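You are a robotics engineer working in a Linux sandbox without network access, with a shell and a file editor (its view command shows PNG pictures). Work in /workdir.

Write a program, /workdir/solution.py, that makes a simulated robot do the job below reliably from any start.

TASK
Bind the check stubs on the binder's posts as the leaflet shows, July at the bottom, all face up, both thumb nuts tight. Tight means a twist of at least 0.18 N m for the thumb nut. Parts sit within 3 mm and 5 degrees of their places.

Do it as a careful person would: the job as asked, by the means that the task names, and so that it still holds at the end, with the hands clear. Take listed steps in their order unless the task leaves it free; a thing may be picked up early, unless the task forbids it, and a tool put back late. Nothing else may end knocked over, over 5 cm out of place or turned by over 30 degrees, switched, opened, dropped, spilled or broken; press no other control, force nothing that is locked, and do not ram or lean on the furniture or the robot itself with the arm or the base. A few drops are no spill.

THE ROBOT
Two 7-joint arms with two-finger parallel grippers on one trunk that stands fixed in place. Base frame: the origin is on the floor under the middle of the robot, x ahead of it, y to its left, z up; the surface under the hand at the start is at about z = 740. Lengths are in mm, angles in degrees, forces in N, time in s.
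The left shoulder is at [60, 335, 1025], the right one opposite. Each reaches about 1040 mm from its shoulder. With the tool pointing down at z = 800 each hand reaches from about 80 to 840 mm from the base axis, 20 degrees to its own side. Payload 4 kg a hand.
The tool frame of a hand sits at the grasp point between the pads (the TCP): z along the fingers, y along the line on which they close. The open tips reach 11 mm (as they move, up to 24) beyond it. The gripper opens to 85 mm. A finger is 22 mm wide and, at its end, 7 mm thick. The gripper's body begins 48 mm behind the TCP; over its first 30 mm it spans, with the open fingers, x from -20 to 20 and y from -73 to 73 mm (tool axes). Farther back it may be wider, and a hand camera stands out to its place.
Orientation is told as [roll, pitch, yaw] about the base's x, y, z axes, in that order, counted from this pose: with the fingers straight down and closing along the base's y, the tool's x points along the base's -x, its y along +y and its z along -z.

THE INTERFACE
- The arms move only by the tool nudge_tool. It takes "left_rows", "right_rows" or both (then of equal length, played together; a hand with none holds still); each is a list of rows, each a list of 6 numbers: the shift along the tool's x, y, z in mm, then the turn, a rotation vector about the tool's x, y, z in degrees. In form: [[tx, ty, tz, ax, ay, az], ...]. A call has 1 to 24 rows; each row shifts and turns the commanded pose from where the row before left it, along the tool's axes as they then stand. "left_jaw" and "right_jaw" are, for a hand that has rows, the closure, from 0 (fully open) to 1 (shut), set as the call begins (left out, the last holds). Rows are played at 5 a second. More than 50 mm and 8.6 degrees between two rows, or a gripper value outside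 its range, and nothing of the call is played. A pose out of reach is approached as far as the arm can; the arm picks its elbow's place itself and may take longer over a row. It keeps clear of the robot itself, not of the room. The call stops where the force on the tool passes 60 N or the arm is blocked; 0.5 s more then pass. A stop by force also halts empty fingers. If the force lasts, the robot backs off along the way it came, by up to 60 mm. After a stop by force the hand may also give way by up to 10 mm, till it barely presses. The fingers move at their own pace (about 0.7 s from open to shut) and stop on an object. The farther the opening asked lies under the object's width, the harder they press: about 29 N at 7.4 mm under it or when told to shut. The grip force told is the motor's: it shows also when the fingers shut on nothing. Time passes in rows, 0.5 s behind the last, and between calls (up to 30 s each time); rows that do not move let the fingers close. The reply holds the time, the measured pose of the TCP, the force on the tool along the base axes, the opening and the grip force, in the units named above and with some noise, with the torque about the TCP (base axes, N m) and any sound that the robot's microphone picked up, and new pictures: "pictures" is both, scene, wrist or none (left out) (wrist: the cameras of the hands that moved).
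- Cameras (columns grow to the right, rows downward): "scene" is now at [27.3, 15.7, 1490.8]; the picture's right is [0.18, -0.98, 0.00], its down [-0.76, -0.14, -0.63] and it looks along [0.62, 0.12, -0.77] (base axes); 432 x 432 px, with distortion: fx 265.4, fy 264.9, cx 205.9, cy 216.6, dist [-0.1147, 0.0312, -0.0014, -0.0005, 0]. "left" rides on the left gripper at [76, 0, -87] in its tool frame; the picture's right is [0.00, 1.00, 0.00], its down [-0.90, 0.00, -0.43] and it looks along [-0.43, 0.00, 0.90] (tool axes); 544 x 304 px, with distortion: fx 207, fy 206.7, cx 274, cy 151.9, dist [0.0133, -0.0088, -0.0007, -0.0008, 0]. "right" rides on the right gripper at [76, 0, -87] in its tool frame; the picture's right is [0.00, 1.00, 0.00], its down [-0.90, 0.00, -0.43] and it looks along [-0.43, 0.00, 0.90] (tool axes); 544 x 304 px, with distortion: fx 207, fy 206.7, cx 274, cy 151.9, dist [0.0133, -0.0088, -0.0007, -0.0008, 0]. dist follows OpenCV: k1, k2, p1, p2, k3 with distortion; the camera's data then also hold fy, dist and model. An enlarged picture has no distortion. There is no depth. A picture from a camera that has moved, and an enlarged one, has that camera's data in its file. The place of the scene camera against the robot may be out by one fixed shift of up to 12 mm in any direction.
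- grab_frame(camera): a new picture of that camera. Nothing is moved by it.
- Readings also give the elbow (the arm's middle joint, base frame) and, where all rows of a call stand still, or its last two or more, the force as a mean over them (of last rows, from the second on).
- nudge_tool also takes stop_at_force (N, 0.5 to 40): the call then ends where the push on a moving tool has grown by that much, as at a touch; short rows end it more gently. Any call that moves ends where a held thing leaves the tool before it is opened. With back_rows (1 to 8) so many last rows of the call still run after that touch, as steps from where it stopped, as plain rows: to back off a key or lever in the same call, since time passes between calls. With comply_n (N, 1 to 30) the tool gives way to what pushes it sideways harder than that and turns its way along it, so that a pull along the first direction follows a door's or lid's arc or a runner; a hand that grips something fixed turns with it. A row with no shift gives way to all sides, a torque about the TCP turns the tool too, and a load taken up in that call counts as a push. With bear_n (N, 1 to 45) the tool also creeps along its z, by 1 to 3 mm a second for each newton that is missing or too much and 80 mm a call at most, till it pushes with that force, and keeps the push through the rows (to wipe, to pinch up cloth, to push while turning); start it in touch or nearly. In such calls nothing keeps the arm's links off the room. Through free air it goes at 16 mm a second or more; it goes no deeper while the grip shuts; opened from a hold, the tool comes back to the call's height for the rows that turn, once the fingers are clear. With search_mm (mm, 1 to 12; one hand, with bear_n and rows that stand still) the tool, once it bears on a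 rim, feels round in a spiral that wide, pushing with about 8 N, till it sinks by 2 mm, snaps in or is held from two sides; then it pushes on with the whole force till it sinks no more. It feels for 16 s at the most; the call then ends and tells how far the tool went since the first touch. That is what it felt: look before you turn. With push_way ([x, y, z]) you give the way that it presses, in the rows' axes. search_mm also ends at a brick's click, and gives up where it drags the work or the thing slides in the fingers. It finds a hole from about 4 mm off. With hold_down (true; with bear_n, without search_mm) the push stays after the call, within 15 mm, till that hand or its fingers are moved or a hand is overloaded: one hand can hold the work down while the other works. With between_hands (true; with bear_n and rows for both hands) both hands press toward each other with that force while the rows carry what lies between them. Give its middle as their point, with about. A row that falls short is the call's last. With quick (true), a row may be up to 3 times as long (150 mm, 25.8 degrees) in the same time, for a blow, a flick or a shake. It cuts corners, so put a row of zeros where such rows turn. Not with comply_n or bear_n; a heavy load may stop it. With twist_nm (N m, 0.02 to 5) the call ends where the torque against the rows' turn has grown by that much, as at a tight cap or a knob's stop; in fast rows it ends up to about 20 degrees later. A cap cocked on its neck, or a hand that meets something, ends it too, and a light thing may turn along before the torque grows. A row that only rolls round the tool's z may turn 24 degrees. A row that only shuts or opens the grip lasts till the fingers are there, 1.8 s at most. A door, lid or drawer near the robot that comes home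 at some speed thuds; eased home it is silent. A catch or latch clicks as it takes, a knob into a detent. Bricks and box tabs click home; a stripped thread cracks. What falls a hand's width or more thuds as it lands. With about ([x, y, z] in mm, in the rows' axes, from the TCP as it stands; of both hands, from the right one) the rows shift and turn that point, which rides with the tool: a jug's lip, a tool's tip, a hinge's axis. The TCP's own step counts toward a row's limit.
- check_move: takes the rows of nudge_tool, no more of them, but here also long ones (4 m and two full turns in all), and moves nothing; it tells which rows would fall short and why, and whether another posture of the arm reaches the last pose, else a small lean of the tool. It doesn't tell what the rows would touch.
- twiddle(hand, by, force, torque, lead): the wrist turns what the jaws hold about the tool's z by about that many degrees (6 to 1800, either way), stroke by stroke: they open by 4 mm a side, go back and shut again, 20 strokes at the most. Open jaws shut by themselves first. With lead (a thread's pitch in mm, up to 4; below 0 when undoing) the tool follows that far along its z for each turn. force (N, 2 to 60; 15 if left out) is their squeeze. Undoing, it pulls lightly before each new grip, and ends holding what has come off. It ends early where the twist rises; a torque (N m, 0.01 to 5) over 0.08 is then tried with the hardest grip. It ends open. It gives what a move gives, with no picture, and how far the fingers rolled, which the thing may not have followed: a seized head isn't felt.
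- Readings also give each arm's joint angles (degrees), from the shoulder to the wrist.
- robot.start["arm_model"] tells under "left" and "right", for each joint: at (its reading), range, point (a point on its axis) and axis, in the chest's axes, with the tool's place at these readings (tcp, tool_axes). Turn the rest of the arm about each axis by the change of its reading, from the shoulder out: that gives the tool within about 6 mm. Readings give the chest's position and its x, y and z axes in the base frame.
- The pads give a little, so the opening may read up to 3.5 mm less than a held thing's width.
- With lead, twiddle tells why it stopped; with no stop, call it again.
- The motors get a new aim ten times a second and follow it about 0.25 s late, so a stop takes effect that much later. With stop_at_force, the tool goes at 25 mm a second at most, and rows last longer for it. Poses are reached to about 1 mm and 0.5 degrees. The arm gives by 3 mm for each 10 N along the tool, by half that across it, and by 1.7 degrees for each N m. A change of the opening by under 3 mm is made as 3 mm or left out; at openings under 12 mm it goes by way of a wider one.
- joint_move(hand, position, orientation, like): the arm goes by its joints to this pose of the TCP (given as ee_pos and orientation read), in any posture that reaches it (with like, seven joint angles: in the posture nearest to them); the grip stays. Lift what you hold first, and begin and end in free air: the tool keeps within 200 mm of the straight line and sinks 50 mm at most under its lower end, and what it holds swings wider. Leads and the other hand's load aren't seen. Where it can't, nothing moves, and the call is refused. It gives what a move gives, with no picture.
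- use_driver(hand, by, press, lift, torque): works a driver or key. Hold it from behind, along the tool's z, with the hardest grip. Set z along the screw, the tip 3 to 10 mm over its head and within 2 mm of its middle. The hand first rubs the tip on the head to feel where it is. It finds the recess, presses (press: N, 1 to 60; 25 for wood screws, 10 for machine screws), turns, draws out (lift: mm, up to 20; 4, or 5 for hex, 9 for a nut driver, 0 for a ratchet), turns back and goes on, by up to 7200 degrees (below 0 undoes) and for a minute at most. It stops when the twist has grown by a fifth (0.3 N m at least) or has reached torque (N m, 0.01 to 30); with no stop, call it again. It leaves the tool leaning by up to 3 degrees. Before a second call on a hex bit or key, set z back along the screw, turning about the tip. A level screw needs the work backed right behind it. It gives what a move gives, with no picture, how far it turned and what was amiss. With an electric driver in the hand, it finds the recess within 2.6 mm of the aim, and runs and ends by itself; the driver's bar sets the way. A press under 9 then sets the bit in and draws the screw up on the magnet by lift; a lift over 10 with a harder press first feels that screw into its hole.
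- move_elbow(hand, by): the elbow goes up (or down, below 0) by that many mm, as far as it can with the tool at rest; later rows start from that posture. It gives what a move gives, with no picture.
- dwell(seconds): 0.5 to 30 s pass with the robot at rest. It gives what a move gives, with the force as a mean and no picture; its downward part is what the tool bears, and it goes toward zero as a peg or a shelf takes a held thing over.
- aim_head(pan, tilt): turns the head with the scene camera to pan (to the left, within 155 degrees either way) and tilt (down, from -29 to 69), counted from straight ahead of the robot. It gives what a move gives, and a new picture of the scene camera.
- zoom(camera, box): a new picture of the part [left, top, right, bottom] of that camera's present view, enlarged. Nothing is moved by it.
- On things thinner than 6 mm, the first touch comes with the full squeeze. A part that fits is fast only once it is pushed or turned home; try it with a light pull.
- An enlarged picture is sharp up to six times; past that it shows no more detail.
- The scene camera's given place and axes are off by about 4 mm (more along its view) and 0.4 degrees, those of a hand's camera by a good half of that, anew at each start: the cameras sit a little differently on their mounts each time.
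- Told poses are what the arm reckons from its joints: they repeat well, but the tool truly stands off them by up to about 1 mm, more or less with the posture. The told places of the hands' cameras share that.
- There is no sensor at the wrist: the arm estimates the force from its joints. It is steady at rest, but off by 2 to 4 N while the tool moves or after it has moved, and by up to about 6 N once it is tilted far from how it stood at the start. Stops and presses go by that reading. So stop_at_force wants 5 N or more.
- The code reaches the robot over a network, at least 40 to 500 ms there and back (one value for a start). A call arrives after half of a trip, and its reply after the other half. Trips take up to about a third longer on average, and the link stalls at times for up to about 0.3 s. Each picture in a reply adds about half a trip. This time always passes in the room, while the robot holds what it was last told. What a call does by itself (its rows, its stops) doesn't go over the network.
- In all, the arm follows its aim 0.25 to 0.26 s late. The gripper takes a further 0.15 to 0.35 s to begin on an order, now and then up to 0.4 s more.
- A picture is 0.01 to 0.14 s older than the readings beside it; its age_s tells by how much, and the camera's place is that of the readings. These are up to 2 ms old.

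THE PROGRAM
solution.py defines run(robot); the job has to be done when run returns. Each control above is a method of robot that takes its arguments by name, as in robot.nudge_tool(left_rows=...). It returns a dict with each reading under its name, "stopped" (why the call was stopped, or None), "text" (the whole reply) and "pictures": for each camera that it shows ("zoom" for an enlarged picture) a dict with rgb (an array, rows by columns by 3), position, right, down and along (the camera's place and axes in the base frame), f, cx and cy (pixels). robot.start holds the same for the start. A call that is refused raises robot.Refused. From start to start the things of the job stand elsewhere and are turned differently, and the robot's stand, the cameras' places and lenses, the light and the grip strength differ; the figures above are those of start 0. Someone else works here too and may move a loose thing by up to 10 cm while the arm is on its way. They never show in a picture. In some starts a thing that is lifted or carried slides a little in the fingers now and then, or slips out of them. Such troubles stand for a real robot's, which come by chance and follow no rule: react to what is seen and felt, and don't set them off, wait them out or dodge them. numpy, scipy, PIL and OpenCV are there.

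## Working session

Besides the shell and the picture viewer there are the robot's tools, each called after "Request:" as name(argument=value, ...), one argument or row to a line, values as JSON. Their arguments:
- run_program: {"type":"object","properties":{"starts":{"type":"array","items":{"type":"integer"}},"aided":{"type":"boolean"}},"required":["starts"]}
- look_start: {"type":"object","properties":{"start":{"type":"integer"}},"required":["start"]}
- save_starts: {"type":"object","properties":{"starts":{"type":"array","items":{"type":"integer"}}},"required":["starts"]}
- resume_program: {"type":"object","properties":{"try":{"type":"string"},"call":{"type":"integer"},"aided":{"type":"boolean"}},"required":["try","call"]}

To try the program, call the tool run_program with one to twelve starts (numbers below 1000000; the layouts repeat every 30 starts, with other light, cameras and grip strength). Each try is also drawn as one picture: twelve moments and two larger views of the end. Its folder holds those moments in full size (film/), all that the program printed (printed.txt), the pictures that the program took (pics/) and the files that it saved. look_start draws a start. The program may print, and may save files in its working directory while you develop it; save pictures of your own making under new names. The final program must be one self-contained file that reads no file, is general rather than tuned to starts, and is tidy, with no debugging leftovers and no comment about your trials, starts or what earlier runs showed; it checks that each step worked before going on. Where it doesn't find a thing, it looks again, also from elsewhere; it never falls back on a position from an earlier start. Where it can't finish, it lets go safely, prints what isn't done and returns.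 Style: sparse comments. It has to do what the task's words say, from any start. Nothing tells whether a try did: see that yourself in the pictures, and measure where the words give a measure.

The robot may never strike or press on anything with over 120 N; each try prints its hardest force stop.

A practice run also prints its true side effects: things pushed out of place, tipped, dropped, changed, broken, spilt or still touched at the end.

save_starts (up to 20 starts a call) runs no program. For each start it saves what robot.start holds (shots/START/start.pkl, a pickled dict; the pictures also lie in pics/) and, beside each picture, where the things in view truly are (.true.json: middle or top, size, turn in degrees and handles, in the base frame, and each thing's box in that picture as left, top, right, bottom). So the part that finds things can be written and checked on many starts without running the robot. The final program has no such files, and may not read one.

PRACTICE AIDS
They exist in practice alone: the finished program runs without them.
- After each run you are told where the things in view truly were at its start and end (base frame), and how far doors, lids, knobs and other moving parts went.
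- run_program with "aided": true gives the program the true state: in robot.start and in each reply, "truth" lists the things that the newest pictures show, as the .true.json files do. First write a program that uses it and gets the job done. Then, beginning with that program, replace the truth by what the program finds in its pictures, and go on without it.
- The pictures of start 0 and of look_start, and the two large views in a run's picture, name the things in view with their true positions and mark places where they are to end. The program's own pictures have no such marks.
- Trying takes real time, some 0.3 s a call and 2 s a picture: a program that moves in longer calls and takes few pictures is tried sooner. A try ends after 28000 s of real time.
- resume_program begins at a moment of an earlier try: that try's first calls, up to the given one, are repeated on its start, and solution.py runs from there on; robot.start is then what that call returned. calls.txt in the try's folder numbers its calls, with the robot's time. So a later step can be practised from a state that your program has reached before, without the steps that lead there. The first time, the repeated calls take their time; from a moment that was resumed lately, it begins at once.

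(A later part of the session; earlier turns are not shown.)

```bash
cd /workdir && sed -n 420,900p final.py
```

```text
class Base:
    """The binder's back, with the silver strip that bears the posts."""
    name, colour, half = "binder", MAROON, (68.5, 33.0)
    border = rectangle(*half)
    outline = np.concatenate([border, line((-67, 6, 0), (67, 6, 0), 2)])
    face = grid(60, 12, 4) - (0, 15, 0)


class Ring:
    """A washer or a nut, of tiers (radius, top, bottom). Its frame is the middle of its upper face."""

    def __init__(self, name, colour, *tiers):
        radius, self.thick = tiers[0][0], -tiers[-1][2]
        self.name, self.colour, self.tiers, self.half = name, colour, tiers, (radius, radius)
        self.width, self.thin = 2 * radius, False
        self.holes = circle(3.3, count=32)
        self.border = circle(radius, count=48)
        self.outline = self.flanks = np.concatenate([self.border, self.holes])
        self.face = circle(0.65 * radius)[:, 0]
        self.margins = [self.face]
        self.depth = min(self.thick + 1.0, 12.5)
        self.leeway = self.depth - 2.5
        self.squeeze = 0.0
        self.res = 0.35
        self.gape = self.width + 11
        self.slack = (5, 5, 8, 6, 6, 0)
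        self.fair, self.good = (1.4, 1.6) if len(tiers) == 1 else (1.1, 1.5)
        self.tint = colour

    def edges(self, view, pose):
        """The edges that the camera sees."""
        toward = unit(apply(inv(pose), view.eye))
        side = unit(np.cross(toward, (0, 0, 1)))
        pieces = [self.holes, self.holes - (0, 0, self.thick)] if abs(toward[2]) > 0.3 else []
        for radius, top, bottom in self.tiers:
            pieces += [circle(radius, (0, 0, z)) for z in (top, bottom)]
            pieces += [line(k * side + (0, 0, top), k * side + (0, 0, bottom), 1.5) for k in (-radius, radius)]
        edges = np.concatenate(pieces)
        x, y, z = (edges.mean(1) + np.arange(0.5, 28, 0.5)[:, None, None] * toward).T
        hidden = np.any([(np.hypot(x, y) < radius - 0.15)
                         & (z < top - 0.1) & (z > bottom + 0.1) for radius, top, bottom in self.tiers], (0, 2))
        return edges[~hidden & (np.abs(unit(edges[:, 1] - edges[:, 0]) @ toward) < 0.9)]

    def ways_to_lie(self, view, guess):
        """Poses that it may have near the guess: the level ones, then the tilted ones."""
        flat, middle = resting(self, guess), shift(z=-self.thick / 2)
        sided = len(self.tiers) > 1
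        yield flat + [other_side(self, pose) for pose in flat if sided] + [guess]
        yield [flat[1] @ middle @ turn(z=bearing) @ turn(x=tilt) @ inv(middle)
               for tilt in (20, 35, 50, 70, 90) + (110, 130, 145, 160) * sided
               for bearing in range(0, 360, 10 if tilt == 90 else 20)]


def resting(part, guess):
    """Level poses at the heights that a part near the guess may have."""
    low = guess[2, 3] < TABLE + 45
    floors = TABLE + np.array([0, 6, 12, 23]) if low else guess[2, 3] - part.thick + np.array([-10, 0, 10, -20])
    return [level(*guess[:2, 3], floor + part.thick, yaw_of(guess)) for floor in floors]


def other_side(part, pose):
    return pose @ shift(z=-part.thick) @ turn(y=180)


def upper_side(part, pose):
    """The pose of the side that is turned up."""
    on_edge = isinstance(part, Ring) and tilt_of(pose) > ON_EDGE
    return other_side(part, pose) if pose[2, 2] < 0 and not on_edge else pose


def make_sheets():
    return [Sheet("July stubs", (230, 160, 200), 11),
            Sheet("August stubs", (235, 224, 120), 11),
            Sheet("September stubs", (131, 207, 158), 11),
            Sheet("third quarter divider", (80, 88, 104), 2, tab=-1),
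            Sheet("October stubs", (240, 176, 107), 11),
            Sheet("November stubs", (114, 183, 240), 11),
            Sheet("December stubs", (185, 151, 235), 11),
            Sheet("fourth quarter divider", (241, 245, 248), 2, tab=1),
            Sheet("cover", MAROON, 4, (63.5, 28.0))]


def make_rings():
    return ([Ring("washer", (150, 150, 160), (10.5, 0, -6)) for _ in range(2)],
            [Ring("thumb nut", (130, 90, 20), (13, 0, -9), (8, -9, -14)) for _ in range(2)])


def post_outline(view, tip):
    """The flat tip of a post, its chamfer and the flanks of its thread, in the tip's frame."""
    eye = apply(inv(tip), view.eye)
    slant = np.hypot(eye[0], eye[1]) / eye[2]
    arc = np.degrees(np.arcsin(min(1.0, 0.5 / max(slant, 0.01))))
    count = int(arc / 8) + 1
    pieces = [circle(2.0, count=40), circle(3.0, (0, 0, -2), count, 90, 90 + arc),
              circle(3.0, (0, 0, -2), count, 270 - arc, 270)]
    pieces += [line((0, side, -2), (0, side, -12), 0.3 / np.clip(slant, 0.05, 0.8)) for side in (-3, 3)]
    return apply(turn(z=np.degrees(np.arctan2(eye[1], eye[0]))), np.concatenate(pieces))


def find_tip(view, tip, reach):
    res = max(0.12, 0.8 * view.grain(tip[:3, 3]))
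    tip, _ = search(view, tip, post_outline(view, tip), reach, res)
    return fit([(view, post_outline(view, tip))], tip, SLIDE, (0.4, 0.25, 0.2))


# ---------------------------------------------------------------- finding things on the table

AREA = level(590, 0, TABLE)
AREA_HALF = (380, 620)
GLARE = 235
LEAFLET = np.array([(-210, 0, 0), (210, 0, 0), (210, 134, 265), (-210, 134, 265)], float)
REGION = [(x, y, TABLE) for x in (190, 1000) for y in (-640, 0, 640)] + [(1000, 0, 1000)]


def find_leaflet(view):
    """The middle of the leaning board's foot, with +y toward its back."""
    outline = np.concatenate([line(a, b, 25) for a, b in zip(LEAFLET, np.roll(LEAFLET, -1, 0))])
    small = cv2.resize(view.rgb, None, fx=0.25, fy=0.25, interpolation=cv2.INTER_AREA)
    field = edge_field(small, 1.0, floor=0.1)
    places = grid(230, 330, 7) + (750, 0, TABLE)
    best = (-1.0, None)
    for yaw in range(-120, -59, 2):
        ends = view.project(apply(turn(z=yaw), outline) + places[:, None, None])
        along = ends[:, :, 1] - ends[:, :, 0]
        angle = 2 * np.arctan2(along[..., 0], -along[..., 1])
        at = (ends.mean(2) / 4 - 0.375).astype(np.float32)
        value = cv2.remap(field, at[..., 0], at[..., 1], cv2.INTER_LINEAR)
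        score = (value[..., 0] * np.cos(angle) + value[..., 1] * np.sin(angle)).mean(1)
        best = max(best, (score.max(), level(*places[score.argmax()], yaw)), key=first)
    return best[1]


def behind_leaflet(view, leaflet, points):
    """Which points of the room the board hides."""
    board, pixels = view.project(apply(leaflet, LEAFLET)), view.project(points)
    sides = np.array([(pixels - a) @ [a[1] - b[1], b[0] - a[0]] for a, b in zip(board, np.roll(board, -1, 0))])
    return (sides > 0).all(0) | (sides < 0).all(0)


def leaflet_gap(leaflet, points):
    """At least how far points are from the leaflet's stand."""
    x, y, z = apply(inv(leaflet), points).T
    return np.max([np.abs(x) - 215, z - 272, 0.41 * z - 0.91 * y, 0.97 * (y - 200) + 0.25 * z], 0)


class Stack:
    """What is on the binder: the top layer, the height of its face and the uppermost ring on each post."""

    def __init__(self, top=Base, height=BASE_TOP, rings=()):
        self.top, self.height, self.rings = top, height, dict(rings)
        self.posts = np.concatenate([circle(3.0, (x, 0, z), 6)[:, 0] for x in POSTS
                                     for z in np.arange(0, height - POST_TOP, -4)])

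    def level_of(self, part):
        """The height of a part's face once it is put on."""
        return part.thick + (NUT_START if part.name == "thumb nut" else self.height)

    def plus(self, part, post):
        if post is None:
            return Stack(part, self.level_of(part))
        return Stack(self.top, self.height, {**self.rings, post: part})

    def gap(self, points):
        """At least how far points in the binder's frame are from the stack and the posts."""
        x, y, z = points.T
        posts = np.maximum(np.hypot(np.abs(x) - POST_X, y) - (13 if self.rings else 3), z - 7)
        half = np.where(z + POST_TOP < BASE_TOP + 4, 33, 29)
        pile = np.max([np.abs(x) - 70, np.abs(y + HOLE_Y) - half, z + POST_TOP - self.height], 0)
        return np.minimum(posts, pile)

    def top_edges(self):
        """The top layer's edges, less those that rings may hide."""
        edges = self.top.outline
        for post in self.rings:
            edges = edges[np.linalg.norm(edges[:, 0] - (post, HOLE_Y, 0), axis=1) > 20]
        return edges

    def outline(self):
        """The top layer with the posts or rings over it, in the frame of its face."""
        pieces = [self.top_edges()]
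        for x in POSTS:
            if x in self.rings:
                height = min(self.level_of(self.rings[x]), POST_TOP + 2) - self.height
                pieces.append(self.rings[x].border + (x, HOLE_Y, height))
            else:
                pieces += [line((x + dx, HOLE_Y + dy, 5), (x + dx, HOLE_Y + dy, POST_TOP - self.height), 8)
                           for dx, dy in ((2.5, 0), (-2.5, 0), (0, 2.5), (0, -2.5))]
        return np.concatenate(pieces)

    def to_face(self):
        """From the binder's frame, midway between the posts' tips, to the top layer's."""
        return shift(0, -HOLE_Y, self.height - POST_TOP)


def find_binder(view, leaflet, stack):
    """The binder's frame, or None."""
    top, best = stack.top, (None, 0.3)
    for pose, _ in candidates(view, shift(z=stack.height - TABLE) @ AREA, top.border, AREA_HALF, 2.5,
                              np.arange(0, 180, 4), 30, 30):
        for guess in (pose, pose @ turn(z=180)):
            gap = colour_gap(colour_at(view, guess, top.face), top.colour)
            if gap < 0.45 and not behind_leaflet(view, leaflet, guess[:3, 3]):
                guess, score = search(view, guess, stack.outline(), 10, 1.25, np.arange(-6, 7, 1.5))
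                best = max(best, (guess @ inv(stack.to_face()), score - 0.5 * gap), key=second)
    return best[0]


def find_sheets(view, sheets, is_free):
    """For each sheet, the rectangle that suits its colour, if there is one."""
    found = []
    for pose, score in candidates(view, shift(z=18) @ AREA, sheets[0].border, AREA_HALF, 2.5,
                                  np.arange(0, 180, 4), 20, 60):
        if score > 0.25 and is_free(pose):
            pose = max(pose, pose @ turn(z=180), key=lambda way: search(view, way, sheets[0].holes, 4, 1.0)[1])
            found.append((pose, score, colour_at(view, pose, sheets[0].face)))
    cost = np.ones((len(sheets), len(found) + len(sheets)))
    for i, sheet in enumerate(sheets):
        for j, (pose, score, colour) in enumerate(found):
            cost[i, j] = 2.0 * colour_gap(colour, sheet.colour) + 1.5 * max(0.0, 0.7 - score)
    return [found[j][0] if j < len(found) else None for j in linear_sum_assignment(cost)[1]]


def find_patches(view, leaflet, part):
    """Patches of a part's colour and size, the likeliest first."""
    sheet = isinstance(part, Sheet)
    res, size = (2.5, 6000) if sheet else (1.25, 3.3 * part.half[0] ** 2)
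    points = apply(shift(z=18) @ AREA, grid(*AREA_HALF, res)).reshape(int(2 * AREA_HALF[1] / res) + 1, -1, 3)
    pixels = view.project(points)
    gap = colour_gap(view.sample(pixels), part.tint) / (2.5 if is_brass(part.tint) and not sheet else 1.0)
    gap += ~view.inside(pixels) | behind_leaflet(view, leaflet, points)
    found = []
    for limit in (0.1, 0.15, 0.21):
        labels, _ = ndimage.label(ndimage.binary_opening(ndimage.binary_closing(gap < limit), iterations=2))
        shares = np.bincount(labels.ravel()) * res ** 2 / size
        for label in np.flatnonzero((shares > 0.2) & (shares < 1.9)):
            middle, (length, width), yaw = cv2.minAreaRect(points[labels == label][:, :2].astype(np.float32))
            if max(length, width) < 2 * part.half[0] + 35:
                pose = level(*middle, TABLE + 18, yaw + 90 * (length < width))
                found.append((limit + 0.3 * abs(shares[label] - 1), pose))
    return distinct(pose for _, pose in sorted(found, key=first))


def find_changes(view, earlier):
    """Places on the table that differ from an earlier picture, the most changed first."""
    plane, res = shift(z=10) @ AREA, 2.0
    now, seen = view.patch(plane, AREA_HALF, res)
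    change = tone(now) - tone(earlier.patch(plane, AREA_HALF, res)[0])
    change = np.linalg.norm(cv2.GaussianBlur(change, (0, 0), 1.5) - cv2.GaussianBlur(change, (0, 0), 20), axis=2)
    change = cv2.GaussianBlur(change * seen, (0, 0), 3)
    return [plane @ peak_shift(top, change.shape, res) for top in peaks(change, 10, 8) if change[top] > 0.18]


def plain_patches(view, colour):
    """The four corners of each large patch of a colour that no edge crosses."""
    smooth = cv2.GaussianBlur(tone(view.rgb), (0, 0), 0.8)
    slope, gap = np.linalg.norm(np.gradient(smooth, axis=(0, 1)), axis=(0, 3)), colour_gap(view.rgb, colour)
    for limit, steep in ((0.2, 0.1), (0.35, 0.06), (0.5, 0.04), (0.5, 0.1)):
        labels, _ = ndimage.label((gap < limit) & (slope < steep))
        sizes = np.bincount(labels.ravel())
        for label in 1 + np.argsort(-sizes[1:])[:12]:
            if sizes[label] > 400:
                outer = cv2.convexHull(np.float32(np.argwhere(ndimage.binary_dilation(labels == label))[:, ::-1]))
                if len(outer) > 4:
                    yield cv2.approxPolyN(outer, 4).reshape(-1, 2)[::-1]


def find_slanted(view, sheet):
    """Poses of a sheet in any attitude, from the corners of its face, the likeliest first."""
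    found = []
    for quad in plain_patches(view, sheet.colour):
        for k in range(2):
            _, spins, places, errors = cv2.solvePnPGeneric(corners(np.eye(4), sheet.half), np.roll(quad, k, 0),
                                                           view.intrinsics(), view.dist, flags=cv2.SOLVEPNP_IPPE)
            for spin, place, error in zip(spins, places, errors):
                pose = view.pose @ twist(np.r_[place.ravel(), np.degrees(spin.ravel())])
                if abs(pose[2, 3] - TABLE - 50) < 110 and error[0] * view.grain(pose[:3, 3]) < 12:
                    pose, quality = fit([(view, sheet.border)], pose, (15, 15, 30, 15, 15, 10), (8, 5, 3, 2, 1))
                    low = apply(pose, sheet.box)[:, 2].min() - TABLE
                    if quality > 0.7 and -30 < low < 110 and is_measurable(view, sheet, pose):
                        found.append((quality - min(0.2, abs(low) / 200), pose))
    return [upper_side(sheet, pose) for _, pose in sorted(found, key=first, reverse=True)]


def distinct(poses):
    kept = []
    for pose in poses:
        if all(apart(pose, other) > 20 for other in kept):
            kept.append(pose)
    return kept


def is_brass(colour):
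    red, green, blue = np.moveaxis(colour, -1, 0)
    return (blue < 0.5 * red) & (0.5 * red < green) & (green < red)


def find_rings(view, ring, plane, reach):
    """Circles that may be such a ring lying on the plane, as (pose, score), the likeliest first."""
    found = []
    for pose, score in candidates(view, plane @ shift(z=ring.thick), ring.outline, reach, 1.0, (0,), 8, 80):
        colour = colour_at(view, pose, ring.face)
        if score > 0.45 and (is_brass(colour) == is_brass(ring.colour) or colour[0] > GLARE):
            found.append((pose, score))
    return found


# ---------------------------------------------------------------- measuring a part from close by

def flatten(pose, limit):
    if tilt_of(pose) >= limit:
        return pose
    return level(*pose[:3, 3], yaw_of(pose)) @ (DOWN if pose[2, 2] < 0 else np.eye(4))


def best_match(view, poses, outline, reach, res, turns=(0.0,)):
    return max((search(view, pose, outline, reach, res, turns) for pose in poses), key=second)


def footprint(view, part, pose, half, res):
    """The picture around a part from above, what is seen of it, and each point's distance from the part."""
    plane = level(*apply(pose, (0, 0, -part.thick / 2)))
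    image, seen = view.patch(plane, half * res, res)
    rims = view.cast(plane, apply(inv(plane) @ pose, part.edges(view, pose)[:, 0]))
    if isinstance(part, Sheet):
        rims = view.cast(plane, apply(inv(plane) @ pose, part.box))
    outside = cv2.fillConvexPoly(np.ones(seen.shape, np.uint8), cv2.convexHull(np.int32(rims / res + half + 0.5)), 0)
    return image, seen, ndimage.distance_transform_edt(outside) * res


def is_printed(view, pose):
    """Whether a sheet shows its printed face."""
    return np.percentile(detail(tone(view.patch(pose @ shift(0, -6), (36, 9), 0.3)[0]).mean(2)), 90) > 0.06


def shows_hub(view, nut, pose):
    """Whether a nut that lies flat has its hub turned up."""
    disc = pose if pose[2, 2] > 0 else pose @ shift(z=nut.tiers[0][2])
    radius = np.hypot(*np.mgrid[-48:49, -48:49]) / 4
    return np.percentile(detail(tone(view.patch(disc, 12, 0.25)[0][..., 0]))[np.abs(radius - 8) < 2], 90) > 0.062


def looks_like(view, ring, pose):
    """Whether the thing at pose has the ring's metal and, if on edge, its two ends."""
    image, _, distance = footprint(view, ring, pose, 50, 0.5)
    inside, around = (is_brass(image[part]).mean() for part in (distance == 0, (distance > 2) & (distance < 8)))
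    if is_brass(ring.colour):
        return tilt_of(pose) < ON_EDGE or inside > 0.3 + 2 * around
    edges = ring.edges(view, pose)
    walls = edges[np.abs(edges[:, 1, 2] - edges[:, 0, 2]) > 0.1]
    if tilt_of(pose) < ON_EDGE or len(walls) < 2:
        return inside < 0.3
    ends = [search(view, pose, end, 0.8, ring.res)[1] for end in np.array_split(walls, 2)]
    return inside < 0.3 and min(ends) > 0.4 and sum(ends) > 1.2


def is_measurable(view, part, pose):
    """A sheet seen edge on would match any line."""
    return isinstance(part, Ring) or abs(unit(view.eye - pose[:3, 3]) @ pose[:3, 2]) > 0.3


def refine(views, part, guess):
    """Fits a part to one or two views; returns the merit and the pose."""
    sheet = isinstance(part, Sheet)
    poses, turns = ((guess, guess @ turn(z=180)), (-1.5, 0, 1.5)) if sheet else ((guess,), (0,))
    sights = []
    for view in views:
        reach = 4 if view is views[-1] else 12
        sights.append((view, best_match(view, poses, part.edges(view, guess), reach, part.res, turns)[0]))
    start = pose = sights[-1][1]
    if len(views) > 1 and not sheet:
        start = pose = shift(*crossing(sights) - pose[:3, 3]) @ pose
    for spans in ((4, 3, 2) if sheet else (2, 1), (1, 0.6)):
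        pose, quality = fit([(view, part.edges(view, pose)) for view in views], pose, part.slack, spans)
    if abs(pose[2, 3] - start[2, 3]) > 15 or not is_measurable(views[-1], part, pose):
        return 0.0, pose
    if not sheet and not any(looks_like(view, part, pose) for view in views):
        return 0.0, pose
    flat_nut = part.name == "thumb nut" and tilt_of(pose) < 25
    if flat_nut and len(views) > 1 and shows_hub(views[-1], part, pose) == (pose[2, 2] > 0):
        return 0.0, pose
    return quality + np.mean([search(view, pose, part.edges(view, pose), 1, part.res)[1] for view in views]), pose


def locate(views, part, guess, reach):
    """The pose of a part near the guess, or None."""
    view, turns = views[-1], np.r_[-12:13:3, 168:193:3] if isinstance(part, Sheet) else (0,)
    merit, pose = 0.0, None
    for poses in part.ways_to_lie(view, guess):
        rough = [search(view, way, part.edges(view, way), reach, 1.6 * part.res, turns) for way in poses
                 if is_measurable(view, part, way)]
        fits = [refine(views, part, way) for way, _ in sorted(rough, key=second)[-6:]]
        merit, pose = max(fits + [(merit, pose)], key=first)
        if merit > part.good:
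            break
    return pose if merit > part.fair - 0.2 * (isinstance(part, Sheet) and len(views) > 1) else None


def find_clutter(view, part, pose, others):
    """A function that tells how close points around a part are to other things, from 0 to 1.

    It goes by the edges in the picture and by the corners of the things known to lie about."""
    half, res = 320, 0.5
    middle = apply(pose, (0, 0, -part.thick / 2))
    image, seen, distance = footprint(view, part, pose, half, res)
    smooth = cv2.GaussianBlur(tone(image + 120), (0, 0), 1.5)
    labels, _ = ndimage.label(seen & (np.linalg.norm(np.gradient(smooth, axis=(0, 1)), axis=(0, 3)) > 0.037))
    taken = np.uint8((labels > 0) & (np.bincount(labels.ravel())[labels] > 25))
    for other in others:
        cv2.fillConvexPoly(taken, np.int32((other - middle)[:, :2] / res + half), 1)
    taken[distance < 3], taken[0, 0] = 0, 1
    nearness = np.clip(1 - ndimage.distance_transform_edt(taken == 0) * res / 3, 0, 1)

    def at(points):
        return ndimage.map_coordinates(nearness, np.moveaxis(points - middle, -1, 0)[1::-1] / res + half, order=1)

    return at


def hindrance(nearness):
    """The cost of fingertips among clutter; one corner that lands on something stops them."""
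    return 2 * nearness.mean() + 2 * np.sort(nearness)[-len(nearness) // 16:].mean()
# ---------------------------------------------------------------- the hands

STILL = [0.0] * 6
FULL = 85.0
PARK_JOINTS = [-55, 9, -46, 93, 7, 80, 97]
ARM = (275.0, 727.0)
WRIST = (0, 0, -309.5)


def tip_reach(opening):
    """How far the fingertips stand beyond the TCP."""
    return np.sqrt(57.15 ** 2 - (opening / 2 - 5.1) ** 2) - 32.5


@lru_cache
def profile(opening):
    """Cross-sections of the wrist and the gripper: z, half depth and half width."""
    jaw = opening / 2
    return np.array([(-230, 65, 65), (-170, 60, 60), (-100, 40, 55), (-75, 20, min(jaw + 50, 73)),
                     (-50, 20, min(jaw + 42, 73)), (-25, 16, jaw + 30), (0, 11, jaw + 11), (22, 11, jaw + 7)])


@lru_cache
def hull(opening):
    """Points on the outside of the gripper, its camera and the wrist."""
    camera = [(78, -80, 22, 24), (78, -110, 28, 24), (25, -135, 70, 45)]
    sections = [(0, *section) for section in profile(opening)] + camera
    points = np.concatenate([rectangle(half_x, half_y, 7)[:, 0] + (x, 0, z) for x, z, half_x, half_y in sections])
    return points[(points[:, 2] < -30) | (np.abs(points[:, 1]) >= opening / 2)]


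def hull_gap(opening, points):
    """At least how far points in the tool's frame are from the gripper and its camera."""
    x, y, z = points.T
    heights, depths, widths = profile(opening).T
    gripper = np.max([np.abs(x) - np.interp(z, heights, depths), np.abs(y) - np.interp(z, heights, widths),
                      z - heights[-1], np.minimum(opening / 2 - np.abs(y), z + 30)], 0)
    return np.minimum(gripper, np.max([np.abs(x - 70) - 36, np.abs(y) - 24, z + 80], 0))


def fingertips(opening):
    """Points on the fingers' ends and a little way up, with a margin."""
    tip = grid(12, 4.5, 1.5) + (0, opening / 2 + 3.5, tip_reach(opening))
    tips = np.r_[tip, tip * (1, -1, 1)]
    return np.r_[tips, tips - (0, 0, 8)]


class Hand:
    def __init__(self, robot, readings, name):
        self.robot, self.readings, self.name = robot, readings, name
        self.side = 1 if name == "left" else -1
        self.shoulder = shift(60, 335 * self.side, 1025)
        self.rest = level(380, 440 * self.side, 1080, 90 * self.side) @ DOWN
        self.lens = View(robot.start["pictures"][name])
        self.mount = inv(self.pose) @ self.lens.told
        self.fix = np.eye(4)
        self.aim = self.pose
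        self.hold = np.eye(4)
        self.stuck = False
```

```bash
cd /workdir && sed -n 900,1400p final.py
```

```text
        self.stuck = False

    def read(self, key):
        return self.readings[f"{self.name}_{key}"]

    @property
    def pose(self):
        pose = shift(*self.read("ee_pos"))
        pose[:3, :3] = Rotation.from_euler("xyz", self.read("orientation"), degrees=True).as_matrix()
        return pose @ DOWN

    @property
    def load(self):
        """The pose of the part in the jaws."""
        return self.pose @ self.hold

    def call(self, control, **arguments):
        reply = getattr(self.robot, control)(**arguments)
        self.readings.update(reply)
        return reply

    def play(self, rows, opening=None, **options):
        """Plays rows; returns why they were stopped, if they were."""
        if opening is not None:
            options[f"{self.name}_jaw"] = float(np.clip(1 - opening / FULL, 0, 1))
        for start in range(0, len(rows), 24):
            batch = [[float(v) for v in row] for row in rows[start:start + 24]]
            stopped = self.call("nudge_tool", **{f"{self.name}_rows": batch}, **options)["stopped"]
            for row in batch:
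                self.aim = self.aim @ twist(row)
            miss = untwist(inv(self.aim) @ self.pose)
            if not stopped and (np.linalg.norm(miss[:3]) > 20 or np.linalg.norm(miss[3:]) > 6):
                stopped, self.stuck = "the arm fell short", True
            if stopped:
                self.aim = self.pose
                return stopped
        return None

    def azimuth(self, pose):
        dx, dy = pose[:2, 3] - self.shoulder[:2, 3]
        return np.degrees(np.arctan2(dy, dx)) * self.side

    def winding(self, pose):
        """The tool's yaw against the arm's plane; the wrist allows about 10 to 345."""
        return (self.side * lean_and_yaw(pose)[1] - self.azimuth(pose)) % 360

    def upright(self, x, y, z, winding):
        return level(x, y, z, self.side * (winding + self.azimuth(shift(x, y)))) @ DOWN

    def stretch(self, pose):
        return np.linalg.norm(apply(pose, WRIST) - self.shoulder[:3, 3])

    def reaches(self, pose):
        return ARM[0] <= self.stretch(pose) <= ARM[1]

    def leaned(self, pose, pivot=None):
        """The pose, leant toward the shoulder or away from it as far as the arm's length asks."""
        pivot = shift(*(pose if pivot is None else pivot)[:3, 3]) @ turn(z=self.side * self.azimuth(pose))
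        for angle in np.arange(0, 60, 0.5) * np.sign(np.mean(ARM) - self.stretch(pose)):
            leaning = pivot @ turn(y=angle) @ inv(pivot) @ pose
            if self.reaches(leaning):
                break
        return leaning

    def path(self, start, goal, speed):
        (lean, yaw), (last_lean, last_yaw) = lean_and_yaw(start), lean_and_yaw(goal)
        spin = wrap(last_yaw - yaw)
        if abs(spin) > 25:
            wound = self.winding(goal) + self.azimuth(goal) - self.winding(start) - self.azimuth(start)
            spin += 360 * round((self.side * wound - spin) / 360)
        way = goal[:3, 3] - start[:3, 3]
        count = int(max(np.linalg.norm(way) / (speed / 5), np.hypot(spin, np.linalg.norm(last_lean - lean)) / 8)) + 1
        return [shift(*start[:3, 3] + way * share) @ turn(*lean + (last_lean - lean) * share)
                @ turn(z=yaw + spin * share) @ DOWN for share in np.arange(1, count + 1) / count]

    def rows(self, goals, speed):
        poses = [self.aim]
        for goal in goals:
            poses += self.path(poses[-1], goal, speed)
        return [untwist(inv(a) @ b) for a, b in zip(poses, poses[1:])]

    def move(self, *goals, speed=200.0, opening=None, **options):
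        stopped = self.play(self.rows(goals, speed) + [STILL] * 2, opening, **options)
        miss = untwist(inv(self.aim) @ self.pose)
        self.aim = self.aim @ twist(miss * (1.0 if np.linalg.norm(miss[:3]) > 1.0 else 0.5))
        return stopped

    def roll(self, by, step, opening=None, **options):
        count = int(abs(by) / step) + 1
        return self.play([[0, 0, 0, 0, 0, by / count]] * count, opening, **options)

    def raised(self, pose, height):
        return self.leaned(shift(z=max(0.0, height - pose[2, 3])) @ pose)

    def set_jaws(self, opening):
        self.play([STILL] * 5, opening)
        if self.read("gripper_force") < 3 and abs(self.read("opening") - opening) > 3:
            self.play([STILL] * 10)

    def home(self):
        self.call("joint_move", hand=self.name, position=self.rest[:3, 3].tolist(),
                  orientation=[0, 0, 90 * self.side], like=PARK_JOINTS)
        self.aim, self.stuck = self.rest, False

    def holds(self, part):
        return self.read("gripper_force") > 3 and abs(self.read("opening") - part.width + 1) < 4

    def look(self, points=None):
        """A picture, enlarged to the given points of the room."""
        if points is None:
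            return View(self.robot.grab_frame(camera=self.name)["pictures"][self.name], self.fix)
        pixels = self.lens.project(points, self.pose @ self.mount @ self.fix)
        return View(enlarge(self.robot, self.name, pixels, self.lens.size), self.fix)


# ---------------------------------------------------------------- the job

CRUISE = POST_TOP + 50
LOW = TABLE + 65
BERTH = 170.0
STEEP = 24.0
NUT_DOWN = POST_TOP + 1
MEETING = shift(430, 0, 935)
JIGGLES = ((0, 0, 0), (0, 0.6, 0), (0, -0.6, 0), (0.6, 0, 0), (-0.6, 0, 0))
TRIES = 24
POOR, FAIR, FIRM = range(3)


class Trouble(Exception):
    """A step did not work."""


class Missing(Trouble):
    """A thing is not to be seen from anywhere."""


def is_upended(part, pose):
    """Whether a sheet leans too steeply on a long edge to be gripped across."""
    return isinstance(part, Sheet) and abs(pose[2, 1]) > 0.6


def backed(part, tool, by):
    """A pose on the way to a grip: along the tool for a sheet, straight over a ring."""
    return tool @ shift(z=-by) if isinstance(part, Sheet) else shift(z=by) @ tool


class Job:
    def __init__(self, robot):
        self.robot = robot
        readings = dict(robot.start)
        self.hands = [Hand(robot, readings, name) for name in ("left", "right")]
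        self.sheets = make_sheets()
        self.washers, self.nuts = make_rings()
        self.done, self.lifted, self.tight = [], set(), set()
        self.spots, self.bad_grips, self.tried, self.failures = {}, [], [], 0
        self.stack = Stack()
        self.binder = self.leaflet = self.before_rings = None
        self.scene_shift = np.eye(4)

    # Moving about

    def detour(self, pose):
        """A point in front of the leaflet, for a pose beside it."""
        back = apply(inv(self.leaflet), pose[:3, 3])[1] + 60
        return [shift(*self.leaflet[:3, 1] * -back) @ pose] if back > 20 and pose[2, 3] < 1050 else []

    def travel(self, hand, goal, opening=None, height=CRUISE):
        for other in self.hands:
            if other is not hand and apart(other.aim, other.rest) > 5 and goal is not hand.rest:
                self.travel(other, other.rest)
        rise, over = hand.raised(hand.aim, height), hand.raised(goal, height)
        way = self.detour(rise) + self.detour(over) if apart(rise, over) > 60 else []
        stopped = hand.move(rise, *way, over, hand.leaned(goal), opening=opening)
        if stopped:
            raise Trouble(stopped)

    def carry(self, hand, goal):
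        """Brings a part to the goal, low over the table except near the binder."""
        route = np.linspace(hand.aim[:2, 3], goal[:2, 3])
        near = np.flatnonzero(np.linalg.norm(route - self.face()[:2, 3], axis=1) < BERTH)
        if len(near) and near[0] > 0:
            self.travel(hand, shift(*route[near[0] - 1] - goal[:2, 3], LOW - goal[2, 3]) @ goal, height=LOW)
        self.travel(hand, goal, height=CRUISE if len(near) else LOW)

    def park(self):
        for hand in self.hands:
            if apart(hand.aim, hand.rest) > 5:
                self.travel(hand, hand.rest)

    def unwind(self, hand):
        """Brings an arm that has run into the end of a joint back to its usual posture."""
        with suppress(Trouble):
            self.travel(hand, shift(*hand.rest[:3, 3] - hand.aim[:3, 3]) @ hand.aim, height=CRUISE + 80)
        hand.home()

    def nearest(self, pose):
        return min(self.hands, key=lambda hand: apart(hand.shoulder, pose))

    def overhead(self, hand, pose, height):
        """A tool pose over a sheet's pose, the way round that suits the wrist."""
        tools = [level(*pose[:2, 3], height, yaw_of(pose) + flip) @ DOWN for flip in (0, 180)]
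        return min(tools, key=lambda tool: abs(hand.winding(tool) - 175))

    # Looking over the table

    def head_view(self):
        self.park()
        whole = View(self.robot.aim_head(pan=0, tilt=52)["pictures"]["scene"])
        view = self.shifted(View(panorama(self.robot, "scene", whole, REGION, 900)))
        self.leaflet = find_leaflet(view)
        return view

    def shifted(self, view):
        return View(view.picture, inv(view.told) @ self.scene_shift @ view.told)

    def overviews(self):
        """Views of the whole table, each with whether it is the head's."""
        yield self.head_view(), True
        stands = [(hand, level(540, 250 * hand.side, 1050, yaw * hand.side) @ DOWN)
                  for hand in self.hands for yaw in (90, -90)]
        if self.binder is not None:
            hand = self.nearest(self.binder)
            stands.insert(0, (hand, level(*self.face()[:2, 3], 1010, 180) @ DOWN))
        for hand, stand in stands:
            self.travel(hand, stand)
            yield View(panorama(self.robot, hand.name, hand.look(), REGION, 380), hand.fix), False
            self.park()

    def survey(self, view, from_head):
        """Notes where the loose parts seem to be; returns further places worth a look for each ring."""
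        face = self.face()
        homes = np.array([sheet.home[:2, 3] for sheet in self.sheets if sheet.home is not None])

        def is_free(pose):
            x, y = view.cast(face, apply(inv(face), pose[:3, 3]))
            return not behind_leaflet(view, self.leaflet, pose[:3, 3]) and (abs(x) > 60 or abs(y) > 27)

        def onto_stack(pose, height):
            plane = shift(z=height - face[2, 3]) @ face
            x, y = view.cast(plane, apply(inv(plane), pose[:3, 3]))
            return level(*apply(plane, (x, y, 0)), yaw_of(pose)) if abs(x) < 60 and abs(y) < 30 else pose

        def is_near(pose):
            if len(homes) < len(self.sheets) - 1:
                return True
            return (pose[:2, 3] > homes.min(0) - (110, 150)).all() and (pose[:2, 3] < homes.max(0) + (300, 150)).all()

        sheets, hunches = [sheet for sheet in self.sheets if sheet not in self.done], {}
        for sheet, match in zip(sheets, find_sheets(view, sheets, is_free) if sheets else []):
            spots = [] if match is None else [match]
            if from_head and sheet.tint is not None:
                spots = [onto_stack(patch, POST_TOP) for patch in find_patches(view, self.leaflet, sheet)[:3]] + spots
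            elif from_head and spots:
                sheet.tint = colour_at(view, match, sheet.face)
                sheet.home = level(*match[:2, 3], BAR_TOP, yaw_of(match))
            if sheet in self.lifted:
                spots = [pose for pose in find_slanted(view, sheet)[:2] if tilt_of(pose) > STEEP] + spots
            self.spots[sheet] = distinct(pose for pose in spots if is_near(pose) and self.is_borne(sheet, pose))
        changes = list(filter(is_near, find_changes(view, self.before_rings))) if from_head and not sheets else []
        for rings in (self.washers, self.nuts) if not sheets else ():
            ring = rings[0]
            circles = [pair for pair in find_rings(view, ring, shift(z=2) @ AREA, AREA_HALF) if is_free(pair[0])]
            circles = sorted(circles + find_rings(view, ring, face, (62, 26)), key=second, reverse=True)
            patches = [(onto_stack(patch, face[2, 3] + ring.thick), 0)
                       for patch in find_patches(view, self.leaflet, ring)]
            found = [(pose, score) for pose, score in circles + patches if self.is_loose(ring, pose) and is_near(pose)]
            spots = distinct(pose for pose, score in found if score > 0.56)
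            hunches.update(dict.fromkeys(rings, distinct(changes + distinct(map(first, found))[len(spots):][:3])))
            self.spots.update(dict.fromkeys(rings, spots[:3]))
        return hunches

    def is_borne(self, part, pose, doubt=0.0):
        """Whether a part at this pose is at a height where something can bear it."""
        top = POST_TOP + 25 if apart(pose, self.face()) < 130 else TABLE + 70
        return TABLE - 3 - doubt < apply(pose, (0, 0, -part.thick / 2))[2] < top + doubt

    def is_loose(self, part, pose):
        """Whether the pose is not that of a part already put on."""
        if isinstance(part, Sheet):
            return apart(pose, self.face()) > 8 or pose[2, 3] > self.stack.height + 6 or tilt_of(pose) > 8
        return all(apart(pose, self.binder @ shift(post)) > 12
                   for post, other in self.stack.rings.items() if other.thick >= part.thick)

    def guesses(self, part):
        """Places to look for a part: from the last survey, then from new ones."""
        hunches, views = [], self.overviews()
        while True:
            while self.spots.get(part):
                yield self.spots[part].pop(0)
            yield from hunches
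            view = next(views, None)
            if view is None:
                return
            hunches = self.survey(*view).get(part, [])

    # Measuring the binder

    def face(self):
        return self.binder @ self.stack.to_face()

    def confirm_binder(self, sight, *stacks):
        """Looks for the binder with sight(): where it last was, else wherever it seems to be now."""
        last = self.binder
        if last is not None and sight():
            return
        for view, _ in self.overviews():
            for stack in (self.stack, *stacks):
                self.binder = find_binder(view, self.leaflet, stack)
                if self.binder is not None and sight():
                    return
                self.binder = last
        raise Missing("the binder is not to be seen")

    def sight_binder(self, hand):
        """Finds the binder by its top layer; the hand is empty."""
        face = self.face()
        self.travel(hand, self.overhead(hand, face, max(CRUISE, self.stack.height + 95)))
        view = hand.look(corners(face, self.stack.top.half, 35))
        turns = np.arange(-20, 21, 2)
        pose, _ = search(view, face, self.stack.outline(), 32, 1.0, np.r_[turns, turns + 180])
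        pose, quality = fit([(view, self.stack.top_edges())], pose, FLAT, (2, 1, 0.6))
        if quality > 0.5:
            self.binder = pose @ inv(self.stack.to_face())
        return quality > 0.5

    def sight_posts(self, hand, posts=POSTS, reach=7, leeway=1.5):
        """Measures the tips of the posts; returns the sightings, or None."""
        sights = []
        for x in posts:
            tip = self.binder @ shift(x)
            view = hand.look(np.r_[corners(tip, (3, 3), reach), corners(tip @ shift(z=-12), (3, 3), reach)])
            tip, quality = find_tip(view, tip, reach)
            if quality < 0.45:
                return None
            sights.append((view, x, tip[:3, 3]))
        if len(posts) == 1:
            self.binder = level(*sights[0][2], yaw_of(self.binder)) @ shift(-posts[0])
            return sights
        a, b = sights[0][2], sights[1][2]
        if abs(np.linalg.norm(b - a) - 2 * POST_X) > leeway:
            return None
        self.binder = level(*(a + b) / 2, np.degrees(np.arctan2(*(b - a)[1::-1])))
        return sights

    def calibrate(self, hand, needed):
        """Finds how the hand's camera sits on its mount, from the posts seen from several sides."""
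        self.confirm_binder(lambda: self.sight_binder(hand))
        sights = []
        for winding, lift in ((70, 35), (160, 70), (250, 35), (160, 35)):
            if hand.move(hand.leaned(hand.upright(*self.binder[:2, 3], POST_TOP + lift, winding) @ shift(-25))):
                return False
            sights += self.sight_posts(hand, reach=12, leeway=6.0) or []

        def errors(guess):
            binder = level(*guess[6:8], POST_TOP, guess[8])
            misses = [(view.project(apply(binder, (x, 0, 0)), view.told @ twist(guess[:6])) - view.project(tip))
                      * view.grain(tip) / 0.1 for view, x, tip in sights]
            return np.concatenate(misses + [guess[:3] / 2, guess[3:6] / 0.25])

        best = least_squares(errors, [0] * 6 + [*self.binder[:2, 3], yaw_of(self.binder)], loss="soft_l1")
        good = (np.abs(best.fun[:-6]).reshape(-1, 2) < 7).all(1)
        if good.sum() >= 5:
            hand.fix = twist(best.x[:6])
            self.binder = level(*best.x[6:8], POST_TOP, best.x[8])
        return good.sum() >= needed

    # Taking a part

    def sheet_grips(self, hand, sheet, pose):
        """Grips across a sheet. A thin one off its bars is pinched with a corner of the pads."""
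        steep = tilt_of(pose) > STEEP
        off_bars = tilt_of(pose) > 3 or abs(pose[2, 3] - BAR_TOP - 3) > 6
        corner = sheet.thin and not steep and (off_bars or self.failures > 0)
        roll = np.degrees(np.arctan2(pose[2, 1], pose[2, 2]))
        ignored = roll - np.clip(roll - sheet.thin * np.clip(roll, -12, 12), -35, 35)
        pose = pose @ turn(x=-ignored) @ shift(z=-sheet.half[1] * abs(np.sin(np.radians(ignored))))
        pitches = (0, -18, 18, -35, 35) if steep else (-15, 15) if corner else (0,)
        for flip, aside, pitch in product((0, 180), (0, -15, 15, -30, 30, -45, 45), pitches):
            tips = level(aside, 0, 3 * corner - sheet.depth, flip) @ DOWN @ turn(y=pitch)
            grip = tips @ shift(z=-tip_reach(sheet.width))
            tool = hand.leaned(pose @ grip)
            winding = max(abs(hand.winding(end) - 175) for end in ((tool,) if steep else (tool, self.binder @ grip)))
            cost = winding / 160 + max(0, winding - 165) + abs(aside) / 45 + 0.4 * (abs(aside) > 20)
            if steep or corner:
                cost += (tilt_of(tool) / 35) ** 2 + max(pitch / 120, -pitch / 40) + tilt_of(inv(tool) @ pose @ grip) / 5
            yield cost, tool

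    def ring_grips(self, hand, ring, pose):
        """Grips across a ring, leaning only about the line on which the jaws close."""
        on_edge = tilt_of(pose) > ON_EDGE
        ways = []
        for pitch in (0, 6, -6, 10, -10, 14, -14, 18, -18, 22, -22, 27, -27, 33, -33, 40, -40):
            for aside in (0, -3, 3, -5.5, 5.5):
                middle = aside + np.clip(pitch / 2.5, -5, 5)
                depth = ring.depth - ring.thick / 2 - 11 * abs(np.sin(np.radians(pitch)))
                tips = shift(middle, 0, depth) @ turn(y=pitch)
                overlap = -apply(inv(tips), (0, 0, -ring.thick / 2))[2]
                if abs(middle) < 7:
                    ways.append((abs(aside) / 100 + abs(pitch) / 80 + max(0, 3.5 - overlap) / 2,
                                 tips @ shift(z=-tip_reach(ring.width))))
        for winding in range(15, 341, 5):
            upright = hand.upright(*apply(pose, (0, 0, -ring.thick / 2)), winding)
            x, y, z = pose[:3, 2] @ upright[:3, :3]
            square = upright if on_edge else upright @ turn(y=np.degrees(np.arctan(x / z)))
            for cost, way in ways if abs(y) < 0.2 else ():
                if hand.reaches(shift(z=8) @ square @ way):
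                    yield cost + abs(winding - 170) / 3000 + 3 * abs(y) + 0.3 * (on_edge and x < 0), square @ way

    def room(self, points):
        """At least how far points are from the stack and the leaflet."""
        return min(self.stack.gap(apply(inv(self.binder), points)).min(), leaflet_gap(self.leaflet, points).min() - 8)

    def crowding(self, tool, opening):
        """Grows from 0 as the gripper's body comes near the stack, the leaflet or what lies on the table."""
        body = hull(opening)
        points = apply(tool, body)
        room = min(self.room(points), hull_gap(opening, apply(inv(tool) @ self.binder, self.stack.posts)).min())
        return max(0, 4 - room) / 4 + max(0, TABLE + 25 - points[body[:, 2] < -40, 2].min()) / 10

    def best_grip(self, hand, part, pose, clutter=None):
        """The cost and the tool pose, if there is one, of the best way to take the part."""
        tips = fingertips(part.gape)
        grips = (self.sheet_grips if isinstance(part, Sheet) else self.ring_grips)(hand, part, pose)
        best = (np.inf, None)
        for cost, tool in sorted(grips, key=first):
            if cost > best[0]:
                break
            sight = np.linspace(pose[:3, 3], apply(shift(z=40) @ tool @ hand.mount, (0, 0, 0)), 20)[4:]
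            cost += self.crowding(tool, part.gape) + np.interp(self.room(sight), (-3, 2, 14), (3, 0.5, 0))
            cost += sum(closeness(tool, bad, 5) for bad in self.bad_grips if abs(tool[:3, 1] @ bad[:3, 1]) > 0.96)
            if clutter:
                cost += hindrance(clutter(apply(tool, tips))) + abs(wrap(yaw_of(tool) - yaw_of(hand.aim))) / 1500
            best = min(best, (cost, tool), key=first)
        return best

    def hand_for(self, part, pose):
        """The nearer hand or, for a ring beside the stack, the one that gets at it better."""
        if isinstance(part, Sheet) or apart(pose, self.face()) > 110:
            return self.nearest(pose)
        return min(self.hands, key=lambda hand: self.best_grip(hand, part, pose)[0] + apart(hand.shoulder, pose) / 2000)

    def is_wanted(self, view, part, pose):
        """Whether the thing at pose is this part, and loose."""
        if not (self.is_borne(part, pose, 25) and self.is_loose(part, pose)):
            return False
        if isinstance(part, Ring):
            return True
        colour = colour_at(view, pose, part.face)
        gaps = {other: colour_gap(colour, other.colour) for other in self.sheets if other not in self.done}
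        limit = min(0.65 if tilt_of(pose) > STEEP else 0.5, min(gaps.values()) + 0.12)
        # The dividers have much the same hue and differ in lightness.
        return gaps[part] < limit and colour.sum() < 1.5 * sum(part.colour)

    def clutter(self, view, part, pose):
        return find_clutter(view, part, pose, [corners(sheet.home, sheet.half, -5) for sheet in self.sheets
                                               if sheet.home is not None and sheet not in self.lifted | {part}])

    def is_clear(self, tool, opening):
        return self.crowding(tool, opening) < 1.25

    def viewpoint(self, hand, part, tool, lifts, backs):
        """The first pose over a grip that is clear of the stack and the leaflet, or None."""
        if tool is None:
            return None
        stands = (hand.leaned(backed(part, tool, lift) @ shift(-back)) for lift in lifts for back in backs)
        return next((stand for stand in stands if self.is_clear(shift(z=-8) @ stand, part.gape + 10)), None)

    def inspect(self, hand, part, guess):
        """Measures a part from two places; returns its pose and a grip for it, or None."""
        sheet = isinstance(part, Sheet)
        stand = self.viewpoint(hand, part, self.best_grip(hand, part, guess)[1], (110, 140, 170),
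                               (0, 25, -25) if sheet else (35, 15, -10, -35))
        if stand is None:
            return None
        self.travel(hand, stand, part.gape)
        far = hand.look(corners(guess, part.half, 35))
        rough = locate([far], part, guess, 34)
        if rough is not None and not self.is_wanted(far, part, rough):
            rough = locate([far], part, guess, 10)
        if rough is None or not self.is_wanted(far, part, rough):
            return None
        pose = upper_side(part, flatten(rough, 3 if sheet else 18))
        clutter = self.clutter(far, part, pose)
        _, tool = self.best_grip(hand, part, pose, clutter)
        if sheet and abs(pose[2, 1]) > 0.9:
            # One that stands on its long edge only needs pushing over.
            return pose, tool
        stand = self.viewpoint(hand, part, tool, (40, 60, 80, 100, 120), (0,))
        if stand is None:
            return None
        self.travel(hand, stand, height=max(hand.aim[2, 3], CRUISE))
        near = hand.look(corners(pose, part.half, 14))
        pose = locate([far, near], part, rough, 20 if sheet else 10)
        if pose is None or not (self.is_borne(part, pose) and self.is_loose(part, pose)):
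            return None
        pose = flatten(pose, 3 if sheet else 8)
        if sheet and not is_printed(near, pose) and not is_printed(far, pose):
            pose = other_side(part, pose)
        return pose, self.best_grip(hand, part, upper_side(part, pose), clutter)[1]

    def rubs(self, hand, part, pose):
```

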